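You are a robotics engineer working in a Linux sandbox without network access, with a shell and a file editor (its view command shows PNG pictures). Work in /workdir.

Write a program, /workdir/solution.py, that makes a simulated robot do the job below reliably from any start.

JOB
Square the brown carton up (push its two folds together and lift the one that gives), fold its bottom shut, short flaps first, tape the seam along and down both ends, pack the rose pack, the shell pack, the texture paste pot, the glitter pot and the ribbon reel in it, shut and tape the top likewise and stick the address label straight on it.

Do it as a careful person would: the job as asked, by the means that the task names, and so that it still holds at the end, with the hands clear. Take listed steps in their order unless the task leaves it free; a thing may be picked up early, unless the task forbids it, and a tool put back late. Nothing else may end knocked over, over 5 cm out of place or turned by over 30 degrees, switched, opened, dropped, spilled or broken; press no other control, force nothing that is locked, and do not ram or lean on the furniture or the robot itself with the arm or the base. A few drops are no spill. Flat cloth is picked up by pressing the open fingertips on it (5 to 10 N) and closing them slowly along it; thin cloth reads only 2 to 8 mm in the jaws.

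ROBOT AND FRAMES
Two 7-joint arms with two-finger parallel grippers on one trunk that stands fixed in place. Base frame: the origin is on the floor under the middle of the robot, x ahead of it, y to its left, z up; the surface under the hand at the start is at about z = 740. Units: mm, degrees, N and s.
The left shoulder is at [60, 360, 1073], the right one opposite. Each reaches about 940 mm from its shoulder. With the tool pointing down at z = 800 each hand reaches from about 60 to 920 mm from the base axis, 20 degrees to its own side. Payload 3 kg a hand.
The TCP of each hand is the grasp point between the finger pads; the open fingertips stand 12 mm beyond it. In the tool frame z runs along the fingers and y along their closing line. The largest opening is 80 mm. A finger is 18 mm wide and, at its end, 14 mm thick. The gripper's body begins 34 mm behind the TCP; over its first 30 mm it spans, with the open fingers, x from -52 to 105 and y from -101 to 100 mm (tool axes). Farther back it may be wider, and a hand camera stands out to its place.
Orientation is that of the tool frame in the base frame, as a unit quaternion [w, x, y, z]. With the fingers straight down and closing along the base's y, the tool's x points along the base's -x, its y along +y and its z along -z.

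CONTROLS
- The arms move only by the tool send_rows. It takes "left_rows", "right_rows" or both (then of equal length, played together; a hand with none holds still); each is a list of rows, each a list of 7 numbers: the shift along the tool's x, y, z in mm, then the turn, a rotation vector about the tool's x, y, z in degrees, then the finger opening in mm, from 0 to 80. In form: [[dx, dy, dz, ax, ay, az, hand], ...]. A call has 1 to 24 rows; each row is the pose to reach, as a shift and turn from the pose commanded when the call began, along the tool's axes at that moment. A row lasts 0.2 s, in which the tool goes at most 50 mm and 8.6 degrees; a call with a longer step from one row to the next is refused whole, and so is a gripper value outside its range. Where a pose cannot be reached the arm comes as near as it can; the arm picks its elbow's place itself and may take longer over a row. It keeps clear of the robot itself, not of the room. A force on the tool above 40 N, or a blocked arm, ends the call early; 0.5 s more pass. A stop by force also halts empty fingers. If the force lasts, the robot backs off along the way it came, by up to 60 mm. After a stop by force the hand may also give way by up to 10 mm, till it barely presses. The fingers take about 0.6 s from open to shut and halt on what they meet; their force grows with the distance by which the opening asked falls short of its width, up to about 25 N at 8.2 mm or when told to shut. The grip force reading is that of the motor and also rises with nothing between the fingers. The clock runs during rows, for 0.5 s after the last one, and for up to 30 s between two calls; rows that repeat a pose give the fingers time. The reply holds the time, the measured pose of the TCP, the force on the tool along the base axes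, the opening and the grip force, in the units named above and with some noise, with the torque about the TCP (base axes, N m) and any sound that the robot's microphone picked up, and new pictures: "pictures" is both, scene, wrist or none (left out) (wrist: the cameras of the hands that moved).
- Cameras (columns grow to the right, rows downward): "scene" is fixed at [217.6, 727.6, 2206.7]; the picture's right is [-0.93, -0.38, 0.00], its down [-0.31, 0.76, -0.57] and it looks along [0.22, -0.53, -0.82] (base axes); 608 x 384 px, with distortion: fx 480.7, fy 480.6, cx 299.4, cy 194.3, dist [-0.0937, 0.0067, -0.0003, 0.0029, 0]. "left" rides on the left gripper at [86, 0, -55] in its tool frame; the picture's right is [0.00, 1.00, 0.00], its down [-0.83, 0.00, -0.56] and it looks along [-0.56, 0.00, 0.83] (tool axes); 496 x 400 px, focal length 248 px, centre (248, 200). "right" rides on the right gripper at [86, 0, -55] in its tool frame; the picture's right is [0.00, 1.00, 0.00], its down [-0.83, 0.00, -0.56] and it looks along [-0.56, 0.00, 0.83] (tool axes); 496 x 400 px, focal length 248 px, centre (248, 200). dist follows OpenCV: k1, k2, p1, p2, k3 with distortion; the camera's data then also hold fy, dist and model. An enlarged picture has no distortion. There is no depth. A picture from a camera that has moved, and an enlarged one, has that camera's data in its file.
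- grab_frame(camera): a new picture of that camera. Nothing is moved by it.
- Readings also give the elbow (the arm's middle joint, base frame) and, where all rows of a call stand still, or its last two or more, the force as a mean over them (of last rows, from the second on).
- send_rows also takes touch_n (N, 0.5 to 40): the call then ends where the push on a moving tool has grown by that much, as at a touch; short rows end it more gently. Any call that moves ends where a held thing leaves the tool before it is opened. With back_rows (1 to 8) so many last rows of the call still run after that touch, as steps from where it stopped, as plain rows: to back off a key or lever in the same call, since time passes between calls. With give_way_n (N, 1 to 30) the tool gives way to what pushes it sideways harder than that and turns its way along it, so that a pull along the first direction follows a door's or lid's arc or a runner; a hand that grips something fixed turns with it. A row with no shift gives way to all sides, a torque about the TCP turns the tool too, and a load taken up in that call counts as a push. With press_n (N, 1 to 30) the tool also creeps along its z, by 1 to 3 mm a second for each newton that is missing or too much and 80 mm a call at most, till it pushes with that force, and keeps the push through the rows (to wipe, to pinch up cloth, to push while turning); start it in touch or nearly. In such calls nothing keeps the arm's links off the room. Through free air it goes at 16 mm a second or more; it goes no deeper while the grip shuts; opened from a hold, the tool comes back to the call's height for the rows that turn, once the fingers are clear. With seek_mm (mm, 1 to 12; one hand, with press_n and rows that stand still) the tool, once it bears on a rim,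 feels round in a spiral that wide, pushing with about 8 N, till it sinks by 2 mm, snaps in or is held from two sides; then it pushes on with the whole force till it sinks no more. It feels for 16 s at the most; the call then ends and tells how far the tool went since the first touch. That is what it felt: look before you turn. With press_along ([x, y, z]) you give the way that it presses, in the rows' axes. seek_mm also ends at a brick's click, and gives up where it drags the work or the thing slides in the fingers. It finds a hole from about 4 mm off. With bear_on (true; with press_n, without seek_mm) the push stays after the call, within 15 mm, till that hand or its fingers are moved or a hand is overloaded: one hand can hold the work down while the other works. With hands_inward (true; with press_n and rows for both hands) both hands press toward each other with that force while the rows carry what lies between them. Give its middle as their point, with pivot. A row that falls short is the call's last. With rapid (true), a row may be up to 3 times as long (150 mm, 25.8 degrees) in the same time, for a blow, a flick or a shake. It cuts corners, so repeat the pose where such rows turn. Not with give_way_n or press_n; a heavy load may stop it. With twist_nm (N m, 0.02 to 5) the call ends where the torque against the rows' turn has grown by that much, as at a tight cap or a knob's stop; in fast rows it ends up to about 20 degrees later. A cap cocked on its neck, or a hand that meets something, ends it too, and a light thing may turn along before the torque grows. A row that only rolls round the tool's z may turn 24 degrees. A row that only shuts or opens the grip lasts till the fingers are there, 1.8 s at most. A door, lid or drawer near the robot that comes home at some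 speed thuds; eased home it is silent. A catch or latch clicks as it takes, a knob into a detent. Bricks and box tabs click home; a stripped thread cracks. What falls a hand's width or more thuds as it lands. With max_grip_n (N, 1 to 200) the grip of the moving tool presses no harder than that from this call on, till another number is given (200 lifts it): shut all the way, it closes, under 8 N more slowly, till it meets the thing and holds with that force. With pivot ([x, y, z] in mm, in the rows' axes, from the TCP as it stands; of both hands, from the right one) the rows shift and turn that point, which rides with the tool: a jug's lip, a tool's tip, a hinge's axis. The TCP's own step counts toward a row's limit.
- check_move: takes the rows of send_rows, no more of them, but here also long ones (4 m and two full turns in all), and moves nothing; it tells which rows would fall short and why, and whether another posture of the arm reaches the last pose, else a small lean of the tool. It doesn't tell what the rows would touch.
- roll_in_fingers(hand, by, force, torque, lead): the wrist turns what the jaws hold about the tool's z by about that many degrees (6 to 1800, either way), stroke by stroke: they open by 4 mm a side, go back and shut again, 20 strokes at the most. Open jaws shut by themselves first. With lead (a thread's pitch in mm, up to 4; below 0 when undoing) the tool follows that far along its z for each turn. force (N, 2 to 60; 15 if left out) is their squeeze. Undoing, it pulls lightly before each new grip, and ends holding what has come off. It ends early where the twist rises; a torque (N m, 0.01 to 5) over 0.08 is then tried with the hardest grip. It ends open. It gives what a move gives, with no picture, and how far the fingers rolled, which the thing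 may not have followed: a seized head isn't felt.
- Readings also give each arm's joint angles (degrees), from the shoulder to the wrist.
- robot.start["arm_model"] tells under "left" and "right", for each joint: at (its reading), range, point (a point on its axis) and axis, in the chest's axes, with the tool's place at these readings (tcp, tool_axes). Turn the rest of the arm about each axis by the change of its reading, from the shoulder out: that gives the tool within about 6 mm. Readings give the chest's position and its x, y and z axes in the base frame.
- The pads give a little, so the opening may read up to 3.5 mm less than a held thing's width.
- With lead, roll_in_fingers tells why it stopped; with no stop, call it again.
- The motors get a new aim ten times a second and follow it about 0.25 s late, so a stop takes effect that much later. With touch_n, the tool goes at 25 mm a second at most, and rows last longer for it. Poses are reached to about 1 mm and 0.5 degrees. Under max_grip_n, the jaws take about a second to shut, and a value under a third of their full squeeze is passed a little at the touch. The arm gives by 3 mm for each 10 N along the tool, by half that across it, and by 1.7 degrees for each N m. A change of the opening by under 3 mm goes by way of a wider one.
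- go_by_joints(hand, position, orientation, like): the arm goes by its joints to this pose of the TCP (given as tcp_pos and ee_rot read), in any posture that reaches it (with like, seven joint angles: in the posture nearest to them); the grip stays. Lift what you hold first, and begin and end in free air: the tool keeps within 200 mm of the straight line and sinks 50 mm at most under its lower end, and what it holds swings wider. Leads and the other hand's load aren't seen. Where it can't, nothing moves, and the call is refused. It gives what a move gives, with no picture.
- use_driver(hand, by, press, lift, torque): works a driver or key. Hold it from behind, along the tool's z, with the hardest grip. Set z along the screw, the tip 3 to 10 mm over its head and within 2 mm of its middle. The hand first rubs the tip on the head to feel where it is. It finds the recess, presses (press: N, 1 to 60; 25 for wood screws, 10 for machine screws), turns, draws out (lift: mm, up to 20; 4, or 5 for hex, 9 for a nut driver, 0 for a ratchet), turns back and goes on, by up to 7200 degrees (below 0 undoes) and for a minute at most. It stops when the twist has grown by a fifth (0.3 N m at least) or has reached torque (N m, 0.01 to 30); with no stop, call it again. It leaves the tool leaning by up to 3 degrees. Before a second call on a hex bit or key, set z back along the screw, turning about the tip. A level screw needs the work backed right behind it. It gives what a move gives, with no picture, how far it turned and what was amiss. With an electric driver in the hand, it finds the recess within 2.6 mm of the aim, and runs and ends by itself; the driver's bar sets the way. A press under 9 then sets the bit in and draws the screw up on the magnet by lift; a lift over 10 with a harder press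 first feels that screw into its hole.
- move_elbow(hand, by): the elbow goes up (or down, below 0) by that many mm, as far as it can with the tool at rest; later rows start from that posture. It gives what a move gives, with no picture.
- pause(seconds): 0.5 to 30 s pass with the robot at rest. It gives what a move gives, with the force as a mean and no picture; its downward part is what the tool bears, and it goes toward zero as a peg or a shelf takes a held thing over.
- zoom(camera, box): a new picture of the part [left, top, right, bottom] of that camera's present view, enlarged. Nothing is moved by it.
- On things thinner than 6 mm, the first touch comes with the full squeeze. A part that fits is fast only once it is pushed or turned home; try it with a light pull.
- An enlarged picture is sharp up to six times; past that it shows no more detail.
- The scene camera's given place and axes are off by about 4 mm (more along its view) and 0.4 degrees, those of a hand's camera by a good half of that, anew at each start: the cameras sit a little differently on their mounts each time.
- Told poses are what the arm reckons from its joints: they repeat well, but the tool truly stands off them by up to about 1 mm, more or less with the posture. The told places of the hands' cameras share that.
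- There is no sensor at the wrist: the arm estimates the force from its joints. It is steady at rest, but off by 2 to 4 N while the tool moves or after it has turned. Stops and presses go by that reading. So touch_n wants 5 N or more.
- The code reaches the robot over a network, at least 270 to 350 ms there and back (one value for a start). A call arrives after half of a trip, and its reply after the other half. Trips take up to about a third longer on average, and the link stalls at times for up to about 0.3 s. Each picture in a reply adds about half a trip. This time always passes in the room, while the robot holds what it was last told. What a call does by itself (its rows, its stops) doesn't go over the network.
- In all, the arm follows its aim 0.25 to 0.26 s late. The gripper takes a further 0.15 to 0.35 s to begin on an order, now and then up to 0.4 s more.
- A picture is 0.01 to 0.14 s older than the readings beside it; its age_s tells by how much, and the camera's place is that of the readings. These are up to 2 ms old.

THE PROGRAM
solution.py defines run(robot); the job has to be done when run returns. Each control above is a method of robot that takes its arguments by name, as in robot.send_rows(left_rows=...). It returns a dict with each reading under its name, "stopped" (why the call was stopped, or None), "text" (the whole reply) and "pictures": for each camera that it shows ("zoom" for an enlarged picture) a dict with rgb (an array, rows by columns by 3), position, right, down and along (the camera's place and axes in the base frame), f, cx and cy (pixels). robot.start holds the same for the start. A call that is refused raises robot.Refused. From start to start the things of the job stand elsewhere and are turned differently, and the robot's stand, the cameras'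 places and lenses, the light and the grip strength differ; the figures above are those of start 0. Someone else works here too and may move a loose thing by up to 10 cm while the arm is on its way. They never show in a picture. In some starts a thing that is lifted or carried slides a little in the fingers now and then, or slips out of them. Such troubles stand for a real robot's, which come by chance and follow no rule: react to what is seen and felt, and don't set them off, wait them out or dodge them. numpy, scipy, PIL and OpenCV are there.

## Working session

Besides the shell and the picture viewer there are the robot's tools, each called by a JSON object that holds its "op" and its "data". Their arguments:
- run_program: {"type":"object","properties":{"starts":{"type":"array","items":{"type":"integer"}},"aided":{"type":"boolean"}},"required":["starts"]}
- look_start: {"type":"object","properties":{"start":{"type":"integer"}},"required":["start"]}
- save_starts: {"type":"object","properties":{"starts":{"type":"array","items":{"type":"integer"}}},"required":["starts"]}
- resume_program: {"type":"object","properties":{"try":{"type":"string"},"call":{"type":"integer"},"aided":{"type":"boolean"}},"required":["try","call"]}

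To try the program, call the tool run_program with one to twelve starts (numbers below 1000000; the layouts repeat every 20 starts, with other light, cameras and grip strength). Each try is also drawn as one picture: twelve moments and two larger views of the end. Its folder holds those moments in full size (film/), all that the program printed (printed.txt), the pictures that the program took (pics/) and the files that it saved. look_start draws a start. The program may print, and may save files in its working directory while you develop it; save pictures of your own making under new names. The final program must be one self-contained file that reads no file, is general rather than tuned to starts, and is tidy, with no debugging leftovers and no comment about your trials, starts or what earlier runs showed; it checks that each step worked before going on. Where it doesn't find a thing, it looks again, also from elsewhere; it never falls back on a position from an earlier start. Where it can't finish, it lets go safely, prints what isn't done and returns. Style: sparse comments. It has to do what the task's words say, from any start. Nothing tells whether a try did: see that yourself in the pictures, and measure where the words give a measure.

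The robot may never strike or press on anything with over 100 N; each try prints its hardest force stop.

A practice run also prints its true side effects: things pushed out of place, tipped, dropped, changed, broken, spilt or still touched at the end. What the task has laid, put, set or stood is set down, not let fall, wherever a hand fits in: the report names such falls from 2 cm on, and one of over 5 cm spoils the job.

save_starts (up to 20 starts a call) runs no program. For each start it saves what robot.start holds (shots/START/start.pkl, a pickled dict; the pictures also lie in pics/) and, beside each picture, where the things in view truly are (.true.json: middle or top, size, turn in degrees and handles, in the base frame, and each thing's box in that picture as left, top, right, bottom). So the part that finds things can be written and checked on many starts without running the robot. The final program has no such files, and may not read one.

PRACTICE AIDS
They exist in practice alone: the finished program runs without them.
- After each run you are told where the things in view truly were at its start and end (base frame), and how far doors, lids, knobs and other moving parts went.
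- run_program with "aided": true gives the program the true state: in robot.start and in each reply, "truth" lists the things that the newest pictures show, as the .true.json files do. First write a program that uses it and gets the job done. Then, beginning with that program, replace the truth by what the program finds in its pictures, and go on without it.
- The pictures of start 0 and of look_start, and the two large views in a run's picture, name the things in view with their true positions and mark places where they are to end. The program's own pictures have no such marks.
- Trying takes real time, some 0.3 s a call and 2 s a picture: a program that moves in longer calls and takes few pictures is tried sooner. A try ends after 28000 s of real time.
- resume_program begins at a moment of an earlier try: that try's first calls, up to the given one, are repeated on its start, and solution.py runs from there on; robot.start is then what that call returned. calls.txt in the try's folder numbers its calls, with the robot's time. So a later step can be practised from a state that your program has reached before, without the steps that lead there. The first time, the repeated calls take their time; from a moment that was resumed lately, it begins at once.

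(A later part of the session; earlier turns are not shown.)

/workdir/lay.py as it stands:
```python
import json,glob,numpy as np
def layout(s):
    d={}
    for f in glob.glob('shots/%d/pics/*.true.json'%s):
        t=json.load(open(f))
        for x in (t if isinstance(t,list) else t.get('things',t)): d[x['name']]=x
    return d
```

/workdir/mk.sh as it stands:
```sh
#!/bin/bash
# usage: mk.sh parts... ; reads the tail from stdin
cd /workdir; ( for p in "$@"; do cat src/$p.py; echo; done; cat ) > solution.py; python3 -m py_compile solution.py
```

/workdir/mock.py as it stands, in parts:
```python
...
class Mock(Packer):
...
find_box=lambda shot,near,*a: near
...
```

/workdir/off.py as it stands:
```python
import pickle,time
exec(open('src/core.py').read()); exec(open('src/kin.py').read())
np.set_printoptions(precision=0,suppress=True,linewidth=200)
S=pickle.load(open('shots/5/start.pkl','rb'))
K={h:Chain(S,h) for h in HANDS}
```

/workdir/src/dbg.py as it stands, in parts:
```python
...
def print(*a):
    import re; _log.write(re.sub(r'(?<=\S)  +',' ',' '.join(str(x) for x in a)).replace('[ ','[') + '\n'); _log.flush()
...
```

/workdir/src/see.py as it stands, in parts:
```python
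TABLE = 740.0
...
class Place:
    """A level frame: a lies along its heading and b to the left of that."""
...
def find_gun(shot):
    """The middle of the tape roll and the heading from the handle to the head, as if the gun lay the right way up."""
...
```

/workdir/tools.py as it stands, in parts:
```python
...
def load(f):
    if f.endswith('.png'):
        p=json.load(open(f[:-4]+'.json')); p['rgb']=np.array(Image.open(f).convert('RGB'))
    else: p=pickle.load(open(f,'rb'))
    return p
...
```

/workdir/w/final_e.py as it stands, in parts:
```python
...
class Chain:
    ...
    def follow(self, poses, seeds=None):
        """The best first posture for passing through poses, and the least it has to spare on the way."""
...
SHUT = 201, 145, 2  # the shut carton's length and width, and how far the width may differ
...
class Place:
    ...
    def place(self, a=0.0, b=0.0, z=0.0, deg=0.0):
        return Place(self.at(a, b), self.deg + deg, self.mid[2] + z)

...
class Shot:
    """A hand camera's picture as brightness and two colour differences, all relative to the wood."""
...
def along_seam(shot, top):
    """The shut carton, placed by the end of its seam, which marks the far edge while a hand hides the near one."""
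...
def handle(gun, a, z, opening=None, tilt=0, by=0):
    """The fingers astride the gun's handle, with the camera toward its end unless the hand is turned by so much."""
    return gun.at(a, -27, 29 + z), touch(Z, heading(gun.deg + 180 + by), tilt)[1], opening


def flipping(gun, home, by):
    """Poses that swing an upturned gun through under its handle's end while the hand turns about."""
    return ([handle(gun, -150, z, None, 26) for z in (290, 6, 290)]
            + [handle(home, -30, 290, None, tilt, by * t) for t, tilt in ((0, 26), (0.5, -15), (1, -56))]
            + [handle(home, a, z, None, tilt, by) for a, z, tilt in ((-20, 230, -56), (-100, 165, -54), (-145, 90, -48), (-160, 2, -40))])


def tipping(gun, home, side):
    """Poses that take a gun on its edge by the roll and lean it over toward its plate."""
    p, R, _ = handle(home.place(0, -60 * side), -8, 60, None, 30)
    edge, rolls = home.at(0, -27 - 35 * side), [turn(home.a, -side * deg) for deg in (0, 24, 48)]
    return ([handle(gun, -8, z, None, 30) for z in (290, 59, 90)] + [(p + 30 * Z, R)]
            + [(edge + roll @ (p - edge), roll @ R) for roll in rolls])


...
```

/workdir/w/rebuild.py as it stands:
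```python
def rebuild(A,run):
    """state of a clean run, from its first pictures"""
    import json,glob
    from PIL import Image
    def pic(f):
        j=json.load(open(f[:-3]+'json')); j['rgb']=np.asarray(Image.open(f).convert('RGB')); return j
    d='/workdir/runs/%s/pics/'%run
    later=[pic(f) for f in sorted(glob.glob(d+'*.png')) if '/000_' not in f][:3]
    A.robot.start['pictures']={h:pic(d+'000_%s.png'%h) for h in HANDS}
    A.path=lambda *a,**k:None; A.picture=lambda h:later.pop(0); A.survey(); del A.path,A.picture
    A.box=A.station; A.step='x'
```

View /workdir/w/a.png

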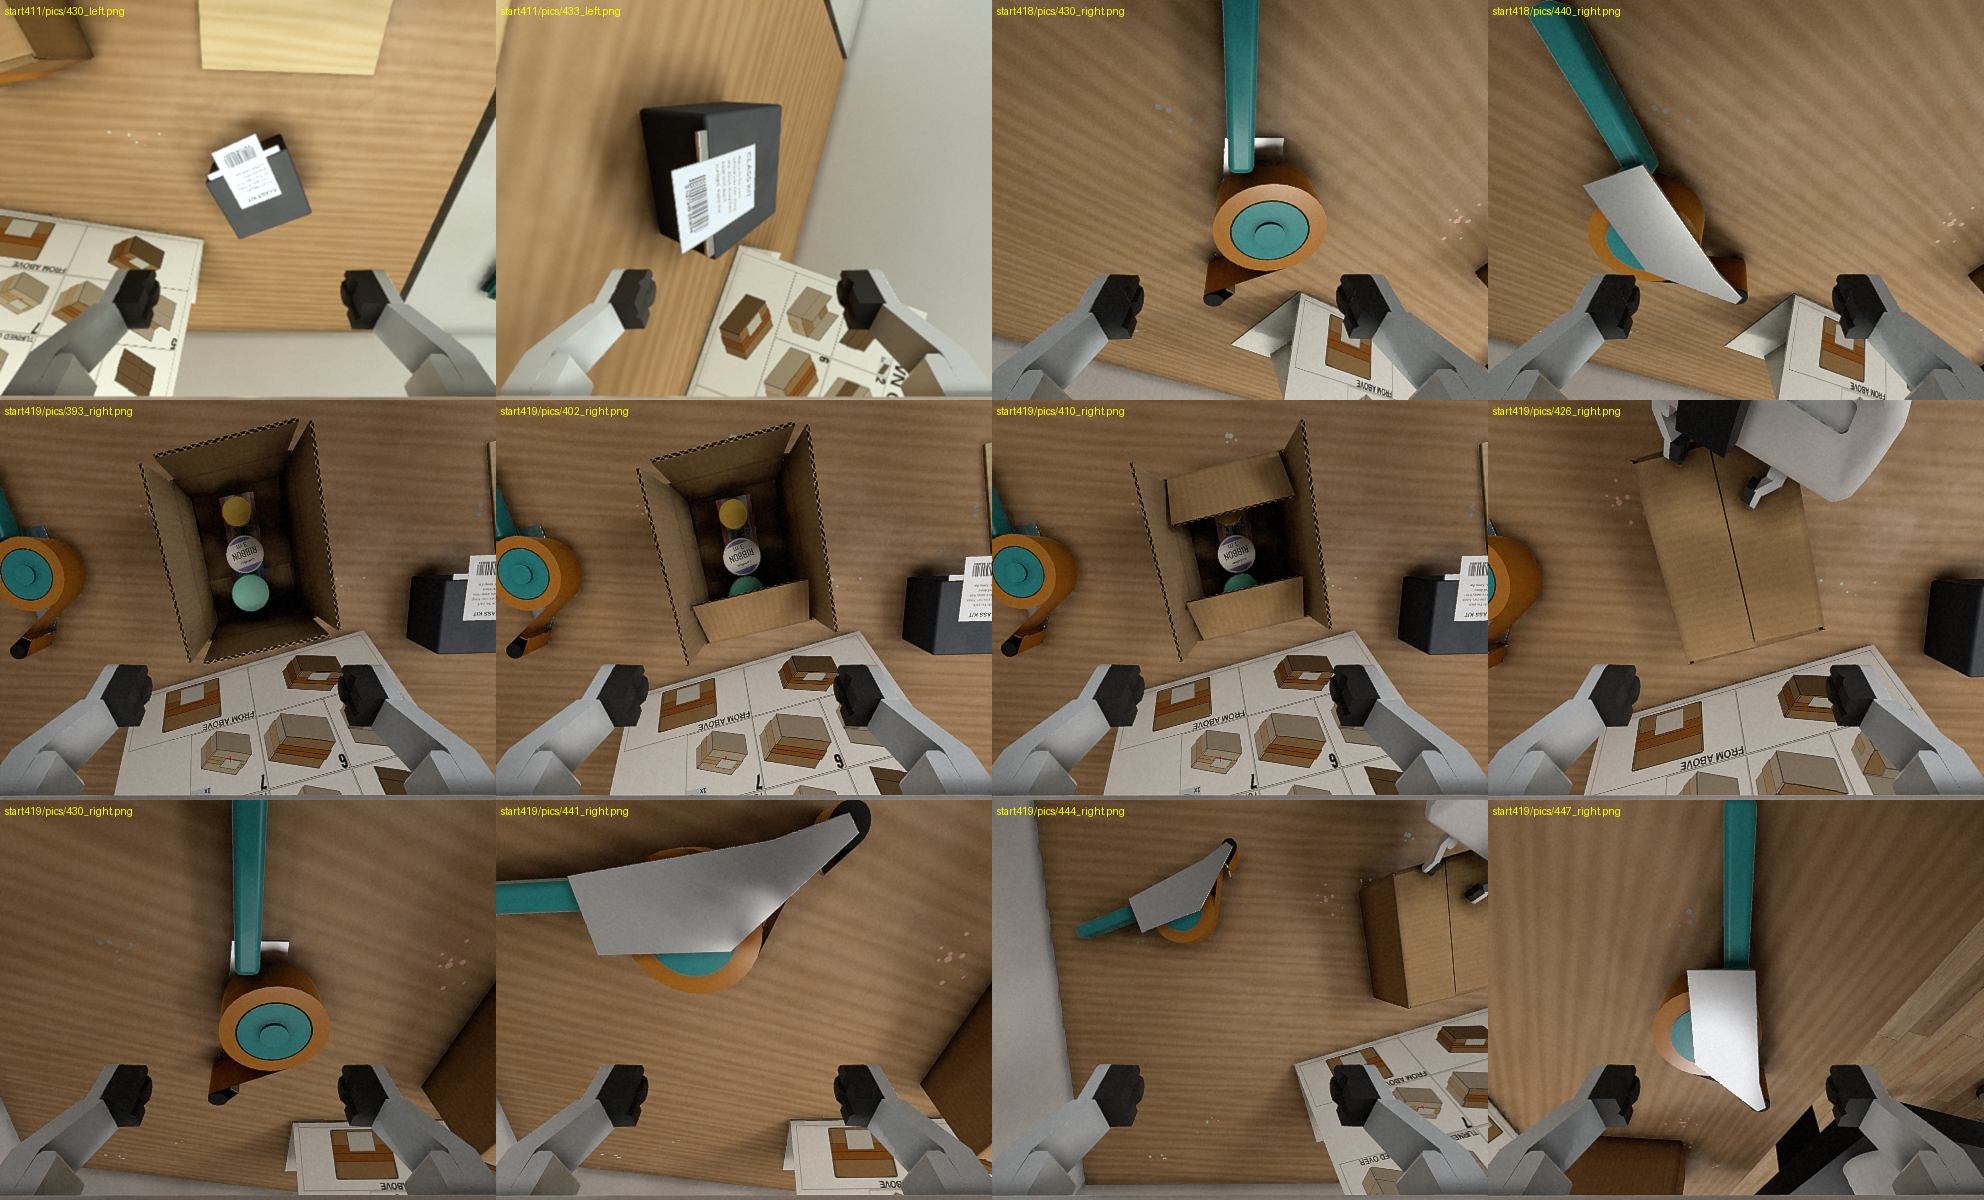

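```bash
cd /workdir; cat w/state.txt | cut -c1-300; cat w/full.py; sed -n 1,122p src/dbg.py | grep -n "^def \|^ARM0" | cut -c1-150; tail -12 runs/106_start370/solution.py | cut -c1-300; cat w/flipg.py; cat w/tumble.py
```

```text
STATE=b"\x80\x04\x95\xbf\x03\x00\x00\x00\x00\x00\x00}\x94(\x8c\x04lens\x94}\x94(\x8c\x04left\x94\x8c\x16numpy._core.multiarray\x94\x8c\x0c_reconstruct\x94\x93\x94\x8c\x05numpy\x94\x8c\x07ndarray\x94\x93\x94K\x00\x85\x94C\x01b\x94\x87\x94R\x94(K\x01K\x03\x85\x94h\x07\x8c\x05dtype\x94\x93\x94\x8c\x02f
def run(robot):
    A=Spy(robot)
    if steps(A): A.clear_hands()
5:def show(A, tag='', hands=HANDS, q=False):
11:def truth(rep, pat=''):
19:def print(*a):
21:def campose(eye, target, up):
26:def dproj(pic,P):
30:def keep(pic,name):
32:def zoomat(A,cam,P,size,name):
41:def snap(A,cam,name):
46:def note(rep):
49:def angles(rep):
55:def T(rep,name):
58:def wall(rep):
62:def ft(A,h,tag=''):
64:def gun(rep):
67:def first_reply(robot):
69:def carton_truth(rep):
86:def state(A,name=None,size=350,cams=()):
98:def begin(robot,focus,grip=None):
104:ARM0={'arm_model': {'left': {'at': [15.12, -3.96, 6.65, 133.88, 0.49, 50.02, 21.48], 'range': [[-164.0, 164.0], [-99.0, 99.0], [-164.0, 164.0], [6
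105:def frame(A,**k):
108:def gunpose(c,a,s,z,g,side=0):
112:def peek(A,tag=''):
118:def tell(r,tag='',box=None):
        A.mark(name)
    return True

STATE=b"\x80\x04\x95\xbf\x03\x00\x00\x00\x00\x00\x00}\x94(\x8c\x04lens\x94}\x94(\x8c\x04left\x94\x8c\x16numpy._core.multiarray\x94\x8c\x0c_reconstruct\x94\x93\x94\x8c\x05numpy\x94\x8c\x07ndarray\x94\x93\x94K\x00\x85\x94C\x01b\x94\x87\x94R\x94(K\x01K\x03\x85\x94h\x07\x8c\x05dtype\x94\x93\x94\x8c\x02f
def run(robot):
    A=Spy(robot); A.restore(STATE); A.grip['left']=50; print(A.joints('left'))
    rd=A.ready; A.ready=lambda h,p,sway=65: rd(h,p,65 if sway==25 else sway)
    goal=A.station; A.box=goal.place(deg=-12).place(-33)
    box=A.see_box(207,size=(170,145,3))
    A.tip_over(box.place(9,0,103.5),goal.place(z=ON_BOTTOM+24),73.5,-60,145)
    A.box=goal; A.see_box(ON_BOTTOM+ON_FLAPS,(ON_BOTTOM+ON_FLAPS-4,)*2)
    steps(A,'spread','spread')
A=Mock()
for x,y,d in ((715,-555,18),(593,-573,10),(800,-610,18),(540,-610,20),(640,-610,-9),(780,-540,-15),(540,-520,-15)):
    out=[]
    for dd in (-40,0,40):
        home=Place((x,y),d,TABLE); gun=home.place(0,-50,deg=dd)
        ways=[flipping(gun,home,b) for b in (-180,180)]+[tipping(gun,home,s) for s in (1,-1)]
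        r=[round(A.chain['right'].follow(w)[1]) for w in ways]; out.append([max(r[:2])]+r[2:])
    print(x,y,d,out)
def tumble(A,name,to,deg,t1=55,roll=0,z=None):
    h='left'; top=A.find(name); L,W,H=GOODS[name][1:]
    side=heading(wrap(top.deg-180,180)+180) if 'pack' in name else -X
    R=touch(Z,side,-25)[1]; p=top.mid-14*Z-12*R[:,2]
    A.park('right'); A.ready(h,[(p+120*Z,R),(p,R)]); A.move(h,p+40*Z,R,W+14); A.move(h,p,touch_n=10); A.move(h,grip=0,hold=2,max_grip_n=19)
    A.move(h,p+130*Z); s2=heading(deg); R2=turn(s2,roll)@touch(Z,s2,t1)[1]
    c=R.T@(top.mid-H/2*Z-p); q=vec(*to,TABLE+(z or L/2+6))-R2@c
    A.ready(h,[(q+130*Z,R2),(q,R2)]); A.move(h,q+15*Z,speed=100); A.move(h,q,touch_n=8); A.move(h,grip=80,hold=3); A.move(h,q+150*Z)
def run(robot):
    A=Spy(robot); A.restore(STATE)
    for a in (('texture paste pot',(420,-20),150),('glitter pot',(540,-10),200),('ribbon reel',(660,330),180),('rose pack',(640,190),180,85,0,65),('shell pack',(450,380),180,-25,-70,95)):
        try: tumble(A,*a)
        except Stuck as e: print(a,e)
    for eye in ((540,170,1170),(420,-20,1040),(540,-10,1040),(660,330,1040),(660,190,1040),(450,380,1040)):
        keep_=A.peer('left',vec(*eye))
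```

```bash
cd /workdir; cat mock.py; cat > mkst.py <<'E'
import sys,os,json
exec(open('mock.py').read())
exec(open('w/rebuild.py').read())
run=sys.argv[1]
A=Mock(); A.move=lambda *a,**k:None; rebuild(A,run)
def pic(f):
    j=json.load(open(f[:-3]+'json')); j['rgb']=np.asarray(Image.open(f).convert('RGB')); return j
if len(sys.argv)>2:
    s=Shot(pic('runs/%s/pics/%s_right.png'%(run,sys.argv[2])),80,A.lens['right'],A.wood['right']); z=float(sys.argv[3])
    A.box=find_box(s,A.box,110,SHUT,z,(z,z)); A.box=along_seam(s,A.box.place(z=z))
d={k:(('P',v.mid.tolist(),float(v.deg),float(v.skew)) if isinstance(v,Place) else v) for k,v in A.__dict__.items() if k in ('lens','wood','box','gun','packed','station')}
d['things']={k:(v.mid.tolist(),float(v.deg)) for k,v in A.things.items()}; d['front']=A.bench.front
print('STATE=%r'%pickle.dumps(d)); print(d['box'],d['gun'],file=sys.stderr)
E
python3 - 109_start418 426 104.9 < mkst.py > w/s418.txt; python3 - 109_start419 426 104.9 < mkst.py > w/s419.txt;  ls runs/109_start411/pics/*.png | tail -6; python3 - 109_start411 420 104.9 < mkst.py > w/s411.txt
(cat w/s419.txt; echo "def run(robot):
 A=Spy(robot); A.restore(STATE); A.gun_home=A.gun; print(A.pose('right'),robot.start['text']); steps(A,'tape2','tape2')") | ./mk.sh core kin see job dbg spy
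```

```text
import sys,traceback
exec(open('off.py').read()); exec(open('src/see.py').read()); exec(open('src/job.py').read())
from lay import layout
B=pickle.load(open('w/benches.pkl','rb')); ST=pickle.load(open('w/stations.pkl','rb'))
LIM=5
class Rb:
    start=S
    class Refused(Exception): pass
class Mock(Packer):
    def __init__(s):
        super().__init__(Rb); s.last=dict(S,stopped=None,text='heard: rip snap'); s.low={}; s.jumps=[]; s.rowsn=0
    def put(s,h,p,R,q):
        s.last[h+'_tcp_pos']=p; s.last[h+'_ee_rot']=quat(R); s.last[h+'_joint angles']=q; s.aim[h]=(p,R)
    def who(s):
        st=[x for x in traceback.extract_stack() if x.name not in('who','play','path','move','jump','ready','<module>','go','roll','both','rise')]
        return '/'.join(x.name for x in st[-2:])+':%d'%st[-1].lineno
    def play(s,tracks,jolts=0,**o):
        for h,t in tracks.items():
            q=s.joints(h)[None]; p0,R0=s.pose(h)
            for i,(p,R,g) in enumerate(t):
                if i<len(t)-1 and np.linalg.norm(p-p0)<50 and np.linalg.norm(R-R0)<.3: continue
                p0,R0=p,R; q,sp=s.chain[h].inverse(p,R,q,7)
                if sp[0]<LIM: k=h[0]+' '+s.who()+' j%d'%(np.argmin(np.r_[np.minimum(q[0]-s.chain[h].lo,s.chain[h].hi-q[0]),(q[0,3]-28)/2])+1); s.low[k]=min(s.low.get(k,99),round(sp[0]))
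            s.put(h,p,R,q[0]); s.grip[h]=g; s.last[h+'_grip_width']=max(g,22) if 'gun' in s.who() else g
        return o.get('touch_n',99)<10
    def jump(s,h,p,R,like):
        s.jumps.append('%s %s %.0f'%(h[0],s.who(),np.abs(like-s.joints(h)).max())); s.put(h,p,R,like)
        sp=s.chain[h].inverse(p,R,like[None],3)[1][0]
        if sp<5: s.low[h[0]+' J '+s.who()]=round(sp)
    def shot(s,h): return None
    def find(s,name): return s.things[name]
find_box=lambda shot,near,*a: near
gun_in_hand=lambda *a:(0,0)
is_taped=lambda *a: True
def go(n):
    global find_gun,find_flat,find_label
    A=Mock(); b=A.bench=Bench.__new__(Bench); b.__dict__=B[n]
    G=pickle.load(open('w/guns.pkl','rb'))[n]; A.gun=Place(*G[0],TABLE); A.box=Place(*G[1],TABLE)
    find_gun=lambda *a:A.gun
    A.things={k:Place(v[0],wrap(v[1],180),v[0][2]) for k,v in ST[n]['tops'].items() if v}
    A.station=A.choose_station(); A.box=A.choose_bed()
    it=iter([A.things.get(LABEL),None]); find_label=lambda shot,near,w: next(it,Place(near,A.box.deg,near[2]))
    A.park('left'); A.peer('right',A.box.at(z=400))
    for name,f,*a in A.steps()[2:]:
        if name.startswith('pack') or f==A.label and LABEL not in A.things: continue
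        f(*a)
    A.clear_hands()
    print(n,A.station.mid[:2],A.low,len(A.jumps))
    return A
runs/109_start411/pics/397_right.png
runs/109_start411/pics/420_right.png
runs/109_start411/pics/422_right.png
runs/109_start411/pics/425_right.png
runs/109_start411/pics/430_left.png
runs/109_start411/pics/433_left.pngTraceback (most recent call last):
  File "<stdin>", line 9, in <module>
  File "<stdin>", line 7, in pic
NameError: name 'Image' is not defined
Traceback (most recent call last):
  File "<stdin>", line 9, in <module>
  File "<stdin>", line 7, in pic
NameError: name 'Image' is not defined
Traceback (most recent call last):
  File "<stdin>", line 9, in <module>
  File "<stdin>", line 7, in pic
NameError: name 'Image' is not defined
```

{"op": "resume_program", "data": {"try": "109_start419", "call": 384, "aided": true}}

```text
start 419: the program crashed; ended at 964 s after 0 calls; force stops 0; side effects: ck carton back top is still touched; ck carton front top is still touched; picture: runs/110_start419/film.png
truly, at the start (base frame, mm): brown carton middle [503.0, -135.0, 742.0], turned -112.0 degrees; rose pack middle [496.0, 225.0, 761.0], turned 105.0 degrees; brown carton inside top [462.0, -118.0, 813.0], turned -112.0 degrees; shell pack middle [465.0, 341.0, 759.0], turned 105.0 degrees; texture paste pot middle [414.0, 183.0, 766.0], turned 105.0 degrees; glitter pot middle [393.0, 260.0, 765.0], turned 105.0 degrees; ribbon reel middle [373.0, 338.0, 759.0], turned 105.0 degrees; address label middle [597.0, 108.0, 815.0], turned -88.0 degrees; order board middle [437.0, 272.0, 743.0], turned 105.0 degrees; label feeder middle [635.0, 110.0, 777.0], turned -88.0 degrees; carton leaflet middle [833.0, -197.0, 873.0], turned -73.0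 degrees; brown carton left top flap middle [591.0, -138.0, 748.0], turned to 0.0 degrees (shut 90.0, open 0.0); brown carton front top flap middle [583.0, -168.0, 742.0], turned to 0.0 degrees (shut 90.0, open 0.0); brown carton left wall middle [514.0, -107.0, 748.0], turned to 2.0 degrees (shut 90.0, open 0.0); brown carton back top flap middle [529.0, -297.0, 751.0], turned to 0.0 degrees (shut 90.0, open 0.0); brown carton back wall middle [450.0, -264.0, 751.0], turned to 178.0 degrees (shut 90.0, open 0.0)
truly, at the end (base frame, mm): brown carton middle [567.0, -296.0, 792.0], turned -167.0 degrees; rose pack middle [505.0, -238.0, 762.0], turned -167.0 degrees; shell pack middle [601.0, -216.0, 760.0], turned 13.0 degrees; texture paste pot middle [604.0, -220.0, 793.0], turned -122.0 degrees; glitter pot middle [494.0, -243.0, 796.0], turned 74.0 degrees; address label middle [597.0, 108.0, 815.0], turned -88.0 degrees; brown carton right top flap middle [483.0, -241.0, 839.0], turned to 90.0 degrees (shut 90.0, open 0.0); brown carton right wall middle [449.0, -250.0, 792.0], turned to 87.7 degrees (shut 90.0, open 0.0); brown carton back top flap middle [537.0, -193.0, 843.0], turned to 90.3 degrees (shut 90.0, open 0.0); brown carton front top flap middle [559.0, -262.0, 843.0], turned to 90.3 degrees (shut 90.0, open 0.0); brown carton left top flap middle [613.0, -213.0, 839.0], turned to 90.0 degrees (shut 90.0, open 0.0); brown carton front bottom flap middle [559.0, -262.0, 742.0], turned to 90.0 degrees (shut 90.0, open 0.0); brown carton left bottom flap middle [613.0, -213.0, 745.0], turned to 89.7 degrees (shut 90.0, open 0.0); brown carton left wall middle [647.0, -203.0, 792.0], turned to 87.7 degrees (shut 90.0, open 0.0); teal tape gun middle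 [521.0, -663.0, 779.0], turned 93.0 degrees; carton leaflet middle [833.0, -197.0, 873.0], turned -73.0 degrees
truly, parts that move: brown carton left top flap turns from 90 (shut) to 0 (open) degrees: 0 at the start, -1 to 110.4 on the way, 90 at the end; brown carton front top flap turns from 90 (shut) to 0 (open) degrees: 0 at the start, -97.9 to 90.3 on the way, 90.3 at the end; brown carton left wall turns from 90 (shut) to 0 (open) degrees: 2 at the start, 2 to 135 on the way, 87.7 at the end; brown carton back top flap turns from 90 (shut) to 0 (open) degrees: 0 at the start, -97.5 to 90.3 on the way, 90.3 at the end; brown carton back wall turns from 90 (shut) to 0 (open) degrees: 178 at the start, 45 to 178 on the way, 92.3 at the end; brown carton right top flap turns from 90 (shut) to 0 (open) degrees: -0 at the start, -0 to 109.3 on the way, 90 at the end; brown carton right wall turns from 90 (shut) to 0 (open) degrees: 2 at the start, 2 to 135 on the way, 87.7 at the end; brown carton left bottom flap turns from 90 (shut) to 0 (open) degrees: 0 at the start, 0 to 113.2 on the way, 89.7 at the end
Traceback (most recent call last):
  File "solution.py", line 1657, in run
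    A=Spy(robot); A.restore(STATE); A.gun_home=A.gun; print(A.pose('right'),robot.start['text']); steps(A,'tape2','tape2')
                            ^^^^^
NameError: name 'STATE' is not defined
```

```bash
cd /workdir; sed -i '1a from PIL import Image' mkst.py
python3 - 109_start418 426 104.9 < mkst.py > w/s418.txt; python3 - 109_start419 426 104.9 < mkst.py > w/s419.txt;  python3 - 109_start411 420 104.9 < mkst.py > w/s411.txt
(cat w/s419.txt; echo "def run(robot):
 A=Spy(robot); A.restore(STATE); A.gun_home=A.gun; print(A.pose('right'),robot.start['text']); steps(A,'tape2','tape2')") | ./mk.sh core kin see job dbg spy; wc -c w/s41*.txt
```

```text
2436 w/s411.txt
2438 w/s418.txt
2450 w/s419.txt
7324 total
<string>:227: RuntimeWarning: invalid value encountered in divide
('P', [526.1826725857685, -277.87658422022156, 740.0], 9.742857142857144, 0.0) ('P', [794.75, -617.75, 740.0], 20.136302947998047, 0.0)
('P', [547.5640748380368, -224.56237763585966, 740.0], 13.0, 0.0) ('P', [577.25, -547.25, 740.0], 18.178020477294922, 0.0)
('P', [559.534831143006, -192.32137240157678, 740.0], 12.371428571428572, 0.0) ('P', [713.75, -555.5, 740.0], 18.434947967529297, 0.0)
```

{"op": "resume_program", "data": {"try": "109_start419", "call": 384, "aided": true}}

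```text
start 419: the program ran to its end; ended at 1118 s after 57 calls; force stops 0; side effects: none; picture: runs/111_start419/film.png
truly, at the start (base frame, mm): brown carton middle [503.0, -135.0, 742.0], turned -112.0 degrees; rose pack middle [496.0, 225.0, 761.0], turned 105.0 degrees; brown carton inside top [462.0, -118.0, 813.0], turned -112.0 degrees; shell pack middle [465.0, 341.0, 759.0], turned 105.0 degrees; texture paste pot middle [414.0, 183.0, 766.0], turned 105.0 degrees; glitter pot middle [393.0, 260.0, 765.0], turned 105.0 degrees; ribbon reel middle [373.0, 338.0, 759.0], turned 105.0 degrees; address label middle [597.0, 108.0, 815.0], turned -88.0 degrees; order board middle [437.0, 272.0, 743.0], turned 105.0 degrees; label feeder middle [635.0, 110.0, 777.0], turned -88.0 degrees; carton leaflet middle [833.0, -197.0, 873.0], turned -73.0 degrees; brown carton left top flap middle [591.0, -138.0, 748.0], turned to 0.0 degrees (shut 90.0, open 0.0); brown carton front top flap middle [583.0, -168.0, 742.0], turned to 0.0 degrees (shut 90.0, open 0.0); brown carton left wall middle [514.0, -107.0, 748.0], turned to 2.0 degrees (shut 90.0, open 0.0); brown carton back top flap middle [529.0, -297.0, 751.0], turned to 0.0 degrees (shut 90.0, open 0.0); brown carton back wall middle [450.0, -264.0, 751.0], turned to 178.0 degrees (shut 90.0, open 0.0)
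truly, at the end (base frame, mm): brown carton middle [568.0, -295.0, 792.0], turned -166.0 degrees; address label middle [597.0, 108.0, 815.0], turned -88.0 degrees; brown carton left top flap middle [613.0, -211.0, 839.0], turned to 90.0 degrees (shut 90.0, open 0.0); carton leaflet middle [833.0, -197.0, 873.0], turned -73.0 degrees; brown carton left wall middle [648.0, -201.0, 792.0], turned to 87.7 degrees (shut 90.0, open 0.0); brown carton front top flap middle [560.0, -260.0, 843.0], turned to 90.3 degrees (shut 90.0, open 0.0); brown carton back top flap middle [538.0, -191.0, 843.0], turned to 90.3 degrees (shut 90.0, open 0.0); brown carton back wall middle [529.0, -156.0, 792.0], turned to 92.3 degrees (shut 90.0, open 0.0); brown carton right top flap middle [484.0, -240.0, 839.0], turned to 90.0 degrees (shut 90.0, open 0.0); brown carton right wall middle [450.0, -249.0, 792.0], turned to 87.7 degrees (shut 90.0, open 0.0); label feeder middle [635.0, 110.0, 777.0], turned -88.0 degrees; order board middle [437.0, 272.0, 743.0], turned 105.0 degrees
truly, parts that move: brown carton left top flap turns from 90 (shut) to 0 (open) degrees: 0 at the start, 0 to 90 on the way, 90 at the end; brown carton front top flap turns from 90 (shut) to 0 (open) degrees: 0 at the start, 0 to 90.3 on the way, 90.3 at the end; brown carton left wall turns from 90 (shut) to 0 (open) degrees: 2 at the start, 2 to 87.8 on the way, 87.7 at the end; brown carton back top flap turns from 90 (shut) to 0 (open) degrees: 0 at the start, 0 to 90.3 on the way, 90.3 at the end; brown carton back wall turns from 90 (shut) to 0 (open) degrees: 178 at the start, 92.2 to 178 on the way, 92.3 at the end; brown carton right top flap turns from 90 (shut) to 0 (open) degrees: 90 at the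 start, 90 to 90 on the way, 90 at the end; brown carton right wall turns from 90 (shut) to 0 (open) degrees: 87.7 at the start, 87.7 to 87.8 on the way, 87.7 at the end; brown carton front bottom flap turns from 90 (shut) to 0 (open) degrees: 90 at the start, 90 to 90 on the way, 90 at the end
```

```bash
cd /workdir; cut -c1-220 runs/111_start419/log.txt
```

```text
(array([534.9, -585.4, 1068.7]), array([[-1. , -0.3, -0. ],
       [-0.3, 1. , -0. ],
       [0. , -0. , -1. ]])) time: 964.2
left_tcp_pos: [480.2, -241.3, 859.5]
left_ee_rot: [0.335, 0.232, 0.909, -0.087]
left_force: [0.3, -2.1, 17.5]
left_still pressing with: 18
left_wrist_torque: [0.33, -0.47, -0.08]
left_grip_width: 59.8
left_grip_force: 0.1
left_joint angles: [96.5, 53.8, -39.7, 103.2, 44.0, 1.8, 6.4]
left_elbow: [79.1, 62.8, 1208.2]
right_tcp_pos: [534.9, -585.4, 1068.7]
right_ee_rot: [-0.003, -0.14, 0.99, -0.001]
right_force: [1.2, 1.2, -5.4]
right_wrist_torque: [-0.27, 0.42, -0.17]
right_grip_width: 21.8
right_grip_force: 40.5
right_joint angles: [-26.2, -3.4, 0.9, 123.0, -0.3, 60.6, -41.2]
right_elbow: [116.9, -387.0, 1393.3]
right joints allow a turn about the tool's z of: [160.0, -160.0]
chest position: [-0.3, 0.0, 1073.0]
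chest axes: [[1.0, 0.0, 0.0002], [0.0, 1.0, 0.0], [-0.0002, 0.0, 1.0]]
  . 1 t966 use_gun/take_gun/ready:179 | r [517 -595 1059] F[0 0 -1] w79.8 heard: thud## r[-27 -5 0 127 0 58 -46]524
  . 2 t968 tape/use_gun/take_gun:1064 | r [516 -596 919] F[0 -1 0] w79.8 ## r[-26 8 -1 134 0 38 -46]385
  p1 right tape/use_gun/take_gun
  . 4 t970 search/peer/rise:748 | r [516 -598 1060] F[2 0 -1] w79.8 ## r[-26 -5 -2 126 0 59 -46]527
  . 5 t972 search/peer/ready:179 | r [637 -540 1135] F[0 0 1] w79.8 ## r[-17 26 3 70 -8 107 -15]618
  p2 right tape/use_gun/take_gun/search
  . 7 t976 use_gun/take_gun/ready:179 | r [483 -678 1059] F[1 0 -1] w79.8 ## r[-33 -2 -4 123 0 59 -104]525
  . 8 t978 tape/use_gun/take_gun:1064 | r [483 -678 918] F[0 1 -1] w79.8 ## r[-33 10 -4 131 1 39 -106]384
  p3 right tape/use_gun/take_gun
  . 10 t981 take_gun/right_gun/ready:179 | r [455 -742 1059] F[1 0 0] w79.8 ## r[-44 8 -8 110 24 77 -128]528
  . 11 t983 use_gun/take_gun/right_gun:1048 | r [456 -741 825] F[2 0 1] w79.8 ## r[-47 29 -2 117 32 51 -140]300
  . 12 t986 use_gun/take_gun/right_gun:1049 | r [456 -742 776] F[1 2 -2] w79.8 ## r[-48 35 -1 115 33 48 -142]252
  . 13 t989 use_gun/take_gun/right_gun:1050 | r [456 -741 776] F[0 0 -2] w21.8 ## r[-48 35 -1 115 33 48 -142]252
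  . 14 t995 use_gun/take_gun/right_gun:1052 | r [548 -599 1059] F[0 -1 -5] w21.6 ## r[-36 -6 6 132 31 43 -74]496
  . 15 t1001 use_gun/take_gun/right_gun:1052 | r [558 -583 1060] F[0 -2 -2] w21.8 ## r[-39 -4 6 133 63 50 63]480
  . 16 t1006 use_gun/take_gun/right_gun:1052 | r [434 -622 774] F[0 -3 3] w21.6 ## r[-45 24 4 141 102 35 22]240
  . 17 t1010 use_gun/take_gun/right_gun:1054 | r [433 -622 774] F[-1 -3 1] w80.0 ## r[-45 24 4 141 102 36 23]241
  . 18 t1012 use_gun/take_gun/right_gun:1055 | r [391 -636 825] F[0 -2 1] w80.0 ## r[-47 12 0 148 90 35 32]291
  . 19 t1014 use_gun/take_gun/rise:748 | r [392 -635 1061] F[0 -2 1] w80.0 ## r[-52 -25 1 151 52 50 78]491
  . 20 t1018 take_gun/ready/jump:162 JUMP | r [517 -595 1059] F[0 0 -1] w80.0 ## r[-23 -5 -4 126 0 59 -45]525
  . 21 t1020 tape/use_gun/take_gun:1064 | r [516 -596 919] F[-1 1 0] w80.0 ## r[-23 8 -4 134 1 38 -46]386
  p4 right tape/use_gun/take_gun
    moved teal tape gun [518. -639. 767.] -> [559. -558. 769.] 15.0 0 [740.0, 798.0]
  . 23 t1022 tape/use_gun/take_gun:1071 | r [528 -585 824] F[-1 1 0] w56.1 ## r[-18 21 -8 133 6 27 -45]290
  . 24 t1025 tape/use_gun/take_gun:1072 | r [528 -585 769] F[1 -2 0] w56.1 ## r[-19 29 -6 131 8 20 -46]236
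  . 25 t1027 tape/use_gun/take_gun:1074 | r [532 -584 769] F[-1 0 0] w23.9 ## r[-19 29 -6 131 8 20 -46]236
  . 26 t1029 tape/use_gun/take_gun:1075 | r [545 -580 770] F[0 -2 0] w23.9 ## r[-18 30 -6 128 8 22 -45]236
  . 27 t1031 tape/use_gun/take_gun:1076 | r [545 -580 769] F[1 -1 1] w21.8 ## r[-18 30 -6 129 8 22 -45]236
  . 28 t1035 tape/use_gun/take_gun:1080 | r [545 -581 1069] F[1 -2 -5] w21.8 ## r[-15 -2 -9 121 0 61 -39]536
  . 29 t1041 tape/use_gun/roll_tape:1130 | r [716 -207 1068] F[-1 -2 -3] w21.8 ## r[-9 41 4 83 78 104 55]377
  p5 right tape/use_gun/roll_tape
    moved teal tape gun [559. -558. 769.] -> [733. -203. 1040.] 53.0 90 [886.0, 1194.0]
    in hand (np.float64(0.04042727721237416), np.float64(-0.31132262538558386)) (array([-28.2, 17.6, -0. ]), 90) grip 41.3
  . 31 t1044 use_gun/roll_tape/roll:1127 | r [704 -189 957] F[0 -1 -2] w21.8 ## r[-8 49 5 84 75 100 46]278
  . 32 t1047 use_gun/roll_tape/roll:1127 | r [681 -194 1006] F[6 1 -5] w22.3 heard: rip, snap, rip## r[-8 40 4 92 76 102 45]326
  . 33 t1051 use_gun/roll_tape/roll:1127 | r [582 -217 1031] F[0 -2 -3] w21.8 ## r[-11 23 4 115 73 103 10]358
  . 34 t1053 tape/use_gun/roll_tape:1152 | r [582 -216 1021] F[0 0 -2] w21.8 heard: rip## r[-11 24 4 115 73 102 9]349
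  . 35 t1056 use_gun/roll_tape/roll:1127 | r [543 -225 1019] F[1 1 5] w21.8 heard: rip## r[-12 20 3 122 72 103 5]351
  . 36 t1059 tape/use_gun/roll_tape:1157 | l [534 -167 860] F[-1 -3 4] w59.8 ## l[10 46 39 112 1 -2 -45]240
  . 37 t1061 use_gun/roll_tape/bear:157 | l [534 -166 859] F[-4 -1 17] w59.8 ## l[10 46 39 112 0 -2 -46]238
  . 38 t1067 use_gun/roll_tape/roll:1127 | r [329 -275 985] F[1 0 -4] w21.8 heard: rip, rip, rip## r[-19 0 -4 156 56 103 -33]328
  . 39 t1069 use_gun/roll_tape/roll:1127 | r [300 -282 953] F[2 0 -4] w21.8 ## r[-20 4 -5 159 53 100 -48]299
  . 40 t1073 use_gun/roll_tape/roll:1127 | r [314 -278 911] F[-6 -2 -3] w22.5 heard: rip, rip, snap, rip## r[-19 14 -4 155 55 97 -51]258
  . 41 t1077 use_gun/roll_tape/roll:1127 | r [353 -269 1083] F[-1 0 -4] w21.8 heard: snap## r[-18 -13 -5 154 61 111 4]414
  . 42 t1079 tape/use_gun:1111 | l [525 -127 990] F[-1 -2 0] w60.1 ## l[-8 29 55 121 4 9 -44]369
  . 43 t1080 use_gun/park/rise:748 | l [526 -127 1060] F[1 -2 -2] w60.1 ## l[-15 23 63 119 8 18 -43]440
  . 44 t1084 use_gun/park/ready:179 | l [411 359 1125] F[0 -4 0] w60.1 ## l[-48 -49 38 144 28 80 -26]592
  . 45 t1087 park/ready/jump:162 JUMP | l [410 360 1119] F[0 -3 0] w60.1 ## l[0 -38 0 147 0 71 0]585
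  . 46 t1092 tape/use_gun:1113 | r [561 -420 1100] F[0 1 -6] w21.8 ## r[-4 -9 -2 124 -1 65 -16]566
  . 47 t1094 use_gun/put_back/ready:179 | r [528 -593 1060] F[1 0 -7] w21.8 ## r[-12 -4 -14 124 -1 60 -44]527
  . 48 t1097 tape/use_gun/put_back:1036 | r [529 -592 795] F[1 0 -6] w21.8 ## r[-15 26 -10 132 10 24 -52]262
  . 49 t1100 tape/use_gun/put_back:1037 | r [529 -592 769] F[0 -1 -3] w21.8 ## r[-17 30 -8 131 12 20 -53]235
  . 50 t1102 tape/use_gun/put_back:1039 | r [529 -591 769] F[0 0 0] w46.8 ## r[-16 30 -8 130 12 21 -53]236
  . 51 t1104 tape/use_gun/put_back:1040 | r [530 -591 1019] F[1 0 -2] w46.8 ## r[-12 -1 -14 127 0 53 -44]486
  . 52 t1107 see_box/peer/ready:179 | r [608 -224 998] F[0 0 0] w79.8 ## r[8 22 4 98 4 85 12]482
  p6 right tape/see_box/see_box
    moved teal tape gun [733. -203. 1040.] -> [552. -566. 769.] 18.0 0 [740.0, 798.0]
     f0.85 true [549. -225. 792.] az -166 up -1.00 th 88 kt=90 lt=90 rt=90 ft=90 ERR [-0. 0.] -0.2 skew 2.0
  . 54 t1111 <genexpr>/see_tape/ready:179 | r [379 -268 1003] F[0 -1 -2] w79.8 ## r[10 -28 6 155 3 62 0]481
  p7 right tape/<genexpr>/see_tape
  . 56 t1117 see_tape/ready/jump:162 JUMP | r [719 -185 1003] F[1 1 -1] w79.8 ## r[10 22 5 102 -3 46 -177]451
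  p8 right tape/<genexpr>/see_tape
== tape2 t=1116.8
```

```bash
cd /workdir; grep -h -B1 "passed its limit" runs/0[6-9]*/log.txt runs/10*/log.txt | grep -v "^--" | grep "^  \. " | awk '{print $4}' | sed 's/:.*//' | sort | uniq -c | sort -rn | head -20; cat > w/t.py <<'E'
import json
from PIL import Image
exec(open('mock.py').read())
exec(open('src/see.py').read())
A=Mock()
def pic(f):
    j=json.load(open(f[:-3]+'json')); j['rgb']=np.asarray(Image.open(f).convert('RGB')); return j
for run,ks in (('418',('430','440')),('419',('430','441','444','447'))):
    exec(open('w/s%s.txt'%run).read()); d=pickle.loads(STATE); home=None
    for k in ks:
        s=Shot(pic('runs/109_start%s/pics/%s_right.png'%(run,k)),80,d['lens']['right'],d['wood']['right']); g=find_gun(s)
        home=home or g
        print(run,k,d['front'],s.eye,g and (g.mid,g.deg,g.fallen))
        if g and g.fallen:
            print('   look',A.chain['right'].follow([handle(g,-73,z) for z in (290,0)]),handle(g,-73,290)[0], [A.chain['right'].follow(flipping(g,home,b))[1] for b in (-180,180)])
G=pickle.load(open('w/guns.pkl','rb'))
for n in range(20): print(n,np.round(G[n][0][0][:2]),round(G[n][0][1]),ST[n]['front'],end=' | ')
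print()
for y in (-470,-540,-620):
    for x in (520,570,620,670,720):
        print(x,y,[[round(v) for v in (max(A.chain['right'].follow(flipping(h.place(0,-50),h,b))[1] for b in (-180,180)),*[A.chain['right'].follow(tipping(h,h,s))[1] for s in (1,-1)])] for h in (Place((x,y),d,TABLE) for d in (-10,10))])
E
python3 - < w/t.py
```

```text
     13 square
     10 go
      2 square/pry
      1 use_gun/take_gun/tip_gun
      1 use_gun/roll_tape/roll
      1 tumble
      1 stand_up/tip_over/both
      1 pack/take
      1 pack/stow/stow
      1 fold
418 430 495.0 [ 671. -749.  971.] (array([ 787., -640.,  740.]), 34.159690856933594, None)
418 440 495.0 [ 671. -751.  972.] (array([ 818., -697.,  740.]), 50.856014251708984, 'back')
   look (array([-31.,  51.,   3.,  47.,  -3.,  86., -79.]), np.float64(-33.108583475977454)) [ 792. -770. 1059.] [np.float64(-75.55997714572298), np.float64(-43.96273534162695)]
419 430 299.0 [ 431. -614.  976.] (array([ 581., -544.,  740.]), 15.819192886352539, None)
419 441 299.0 [ 437. -612.  976.] None
419 444 299.0 [ 581. -539. 1221.] (array([ 462., -662.,  740.]), 109.98310661315918, 'back')
   look (array([ -49.,    6.,   11.,  113.,   -1.,   61., -148.]), np.float64(42.4052952881526)) [ 513. -722. 1059.] [np.float64(18.611400329419652), np.float64(10.803179499642027)]
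419 447 299.0 [ 541. -802.  976.] (array([ 460., -655.,  740.]), 108.4349479675293, 'back')
   look (array([ -49.,    5.,   11.,  114.,   -1.,   61., -146.]), np.float64(43.12804969574918)) [ 509. -716. 1059.] [np.float64(20.599210367984277), np.float64(13.948296084758425)]
0 [ 801. -614.] 17 447.0 | 1 [ 656. -562.] 17 397.0 | 2 [ 658. -518.] 1 397.0 | 3 [ 796. -664.] 20 449.0 | 4 [ 721. -510.] 27 447.0 | 5 [ 637. -628.] -8 351.0 | 6 [ 755. -621.] 11 499.0 | 7 [ 595. -575.] 13 345.0 | 8 [ 611. -563.] 14 315.0 | 9 [ 671. -462.] 0 397.0 | 10 [ 646. -580.] -1 401.0 | 11 [ 710. -553.] 18 449.0 | 12 [ 696. -525.] 28 449.0 | 13 [ 731. -496.] 9 447.0 | 14 [ 617. -506.] -2 345.0 | 15 [ 535. -622.] 7 295.0 | 16 [ 700. -586.] -8 401.0 | 17 [ 628. -540.] 7 397.0 | 18 [ 800. -618.] 25 499.0 | 19 [ 576. -546.] 17 297.0 | 
520 -470 [[-11, 19, 19], [9, 9, 22]]
570 -470 [[2, 9, 11], [16, 20, 30]]
620 -470 [[-7, 31, 26], [25, 19, 36]]
670 -470 [[2, 21, 26], [31, 21, 31]]
720 -470 [[17, 26, 27], [30, 24, 33]]
520 -540 [[6, 25, 24], [18, 11, 27]]
570 -540 [[10, 25, 29], [25, 14, 35]]
620 -540 [[13, 29, 27], [29, 17, 39]]
670 -540 [[15, 20, 25], [33, 18, 35]]
720 -540 [[21, 25, 29], [26, 22, 29]]
520 -620 [[17, 22, 30], [25, 6, 34]]
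570 -620 [[22, 25, 34], [31, 10, 38]]
620 -620 [[23, 24, 29], [34, 13, 33]]
670 -620 [[24, 18, 29], [28, 13, 28]]
720 -620 [[26, 25, 32], [20, 6, 22]]
```

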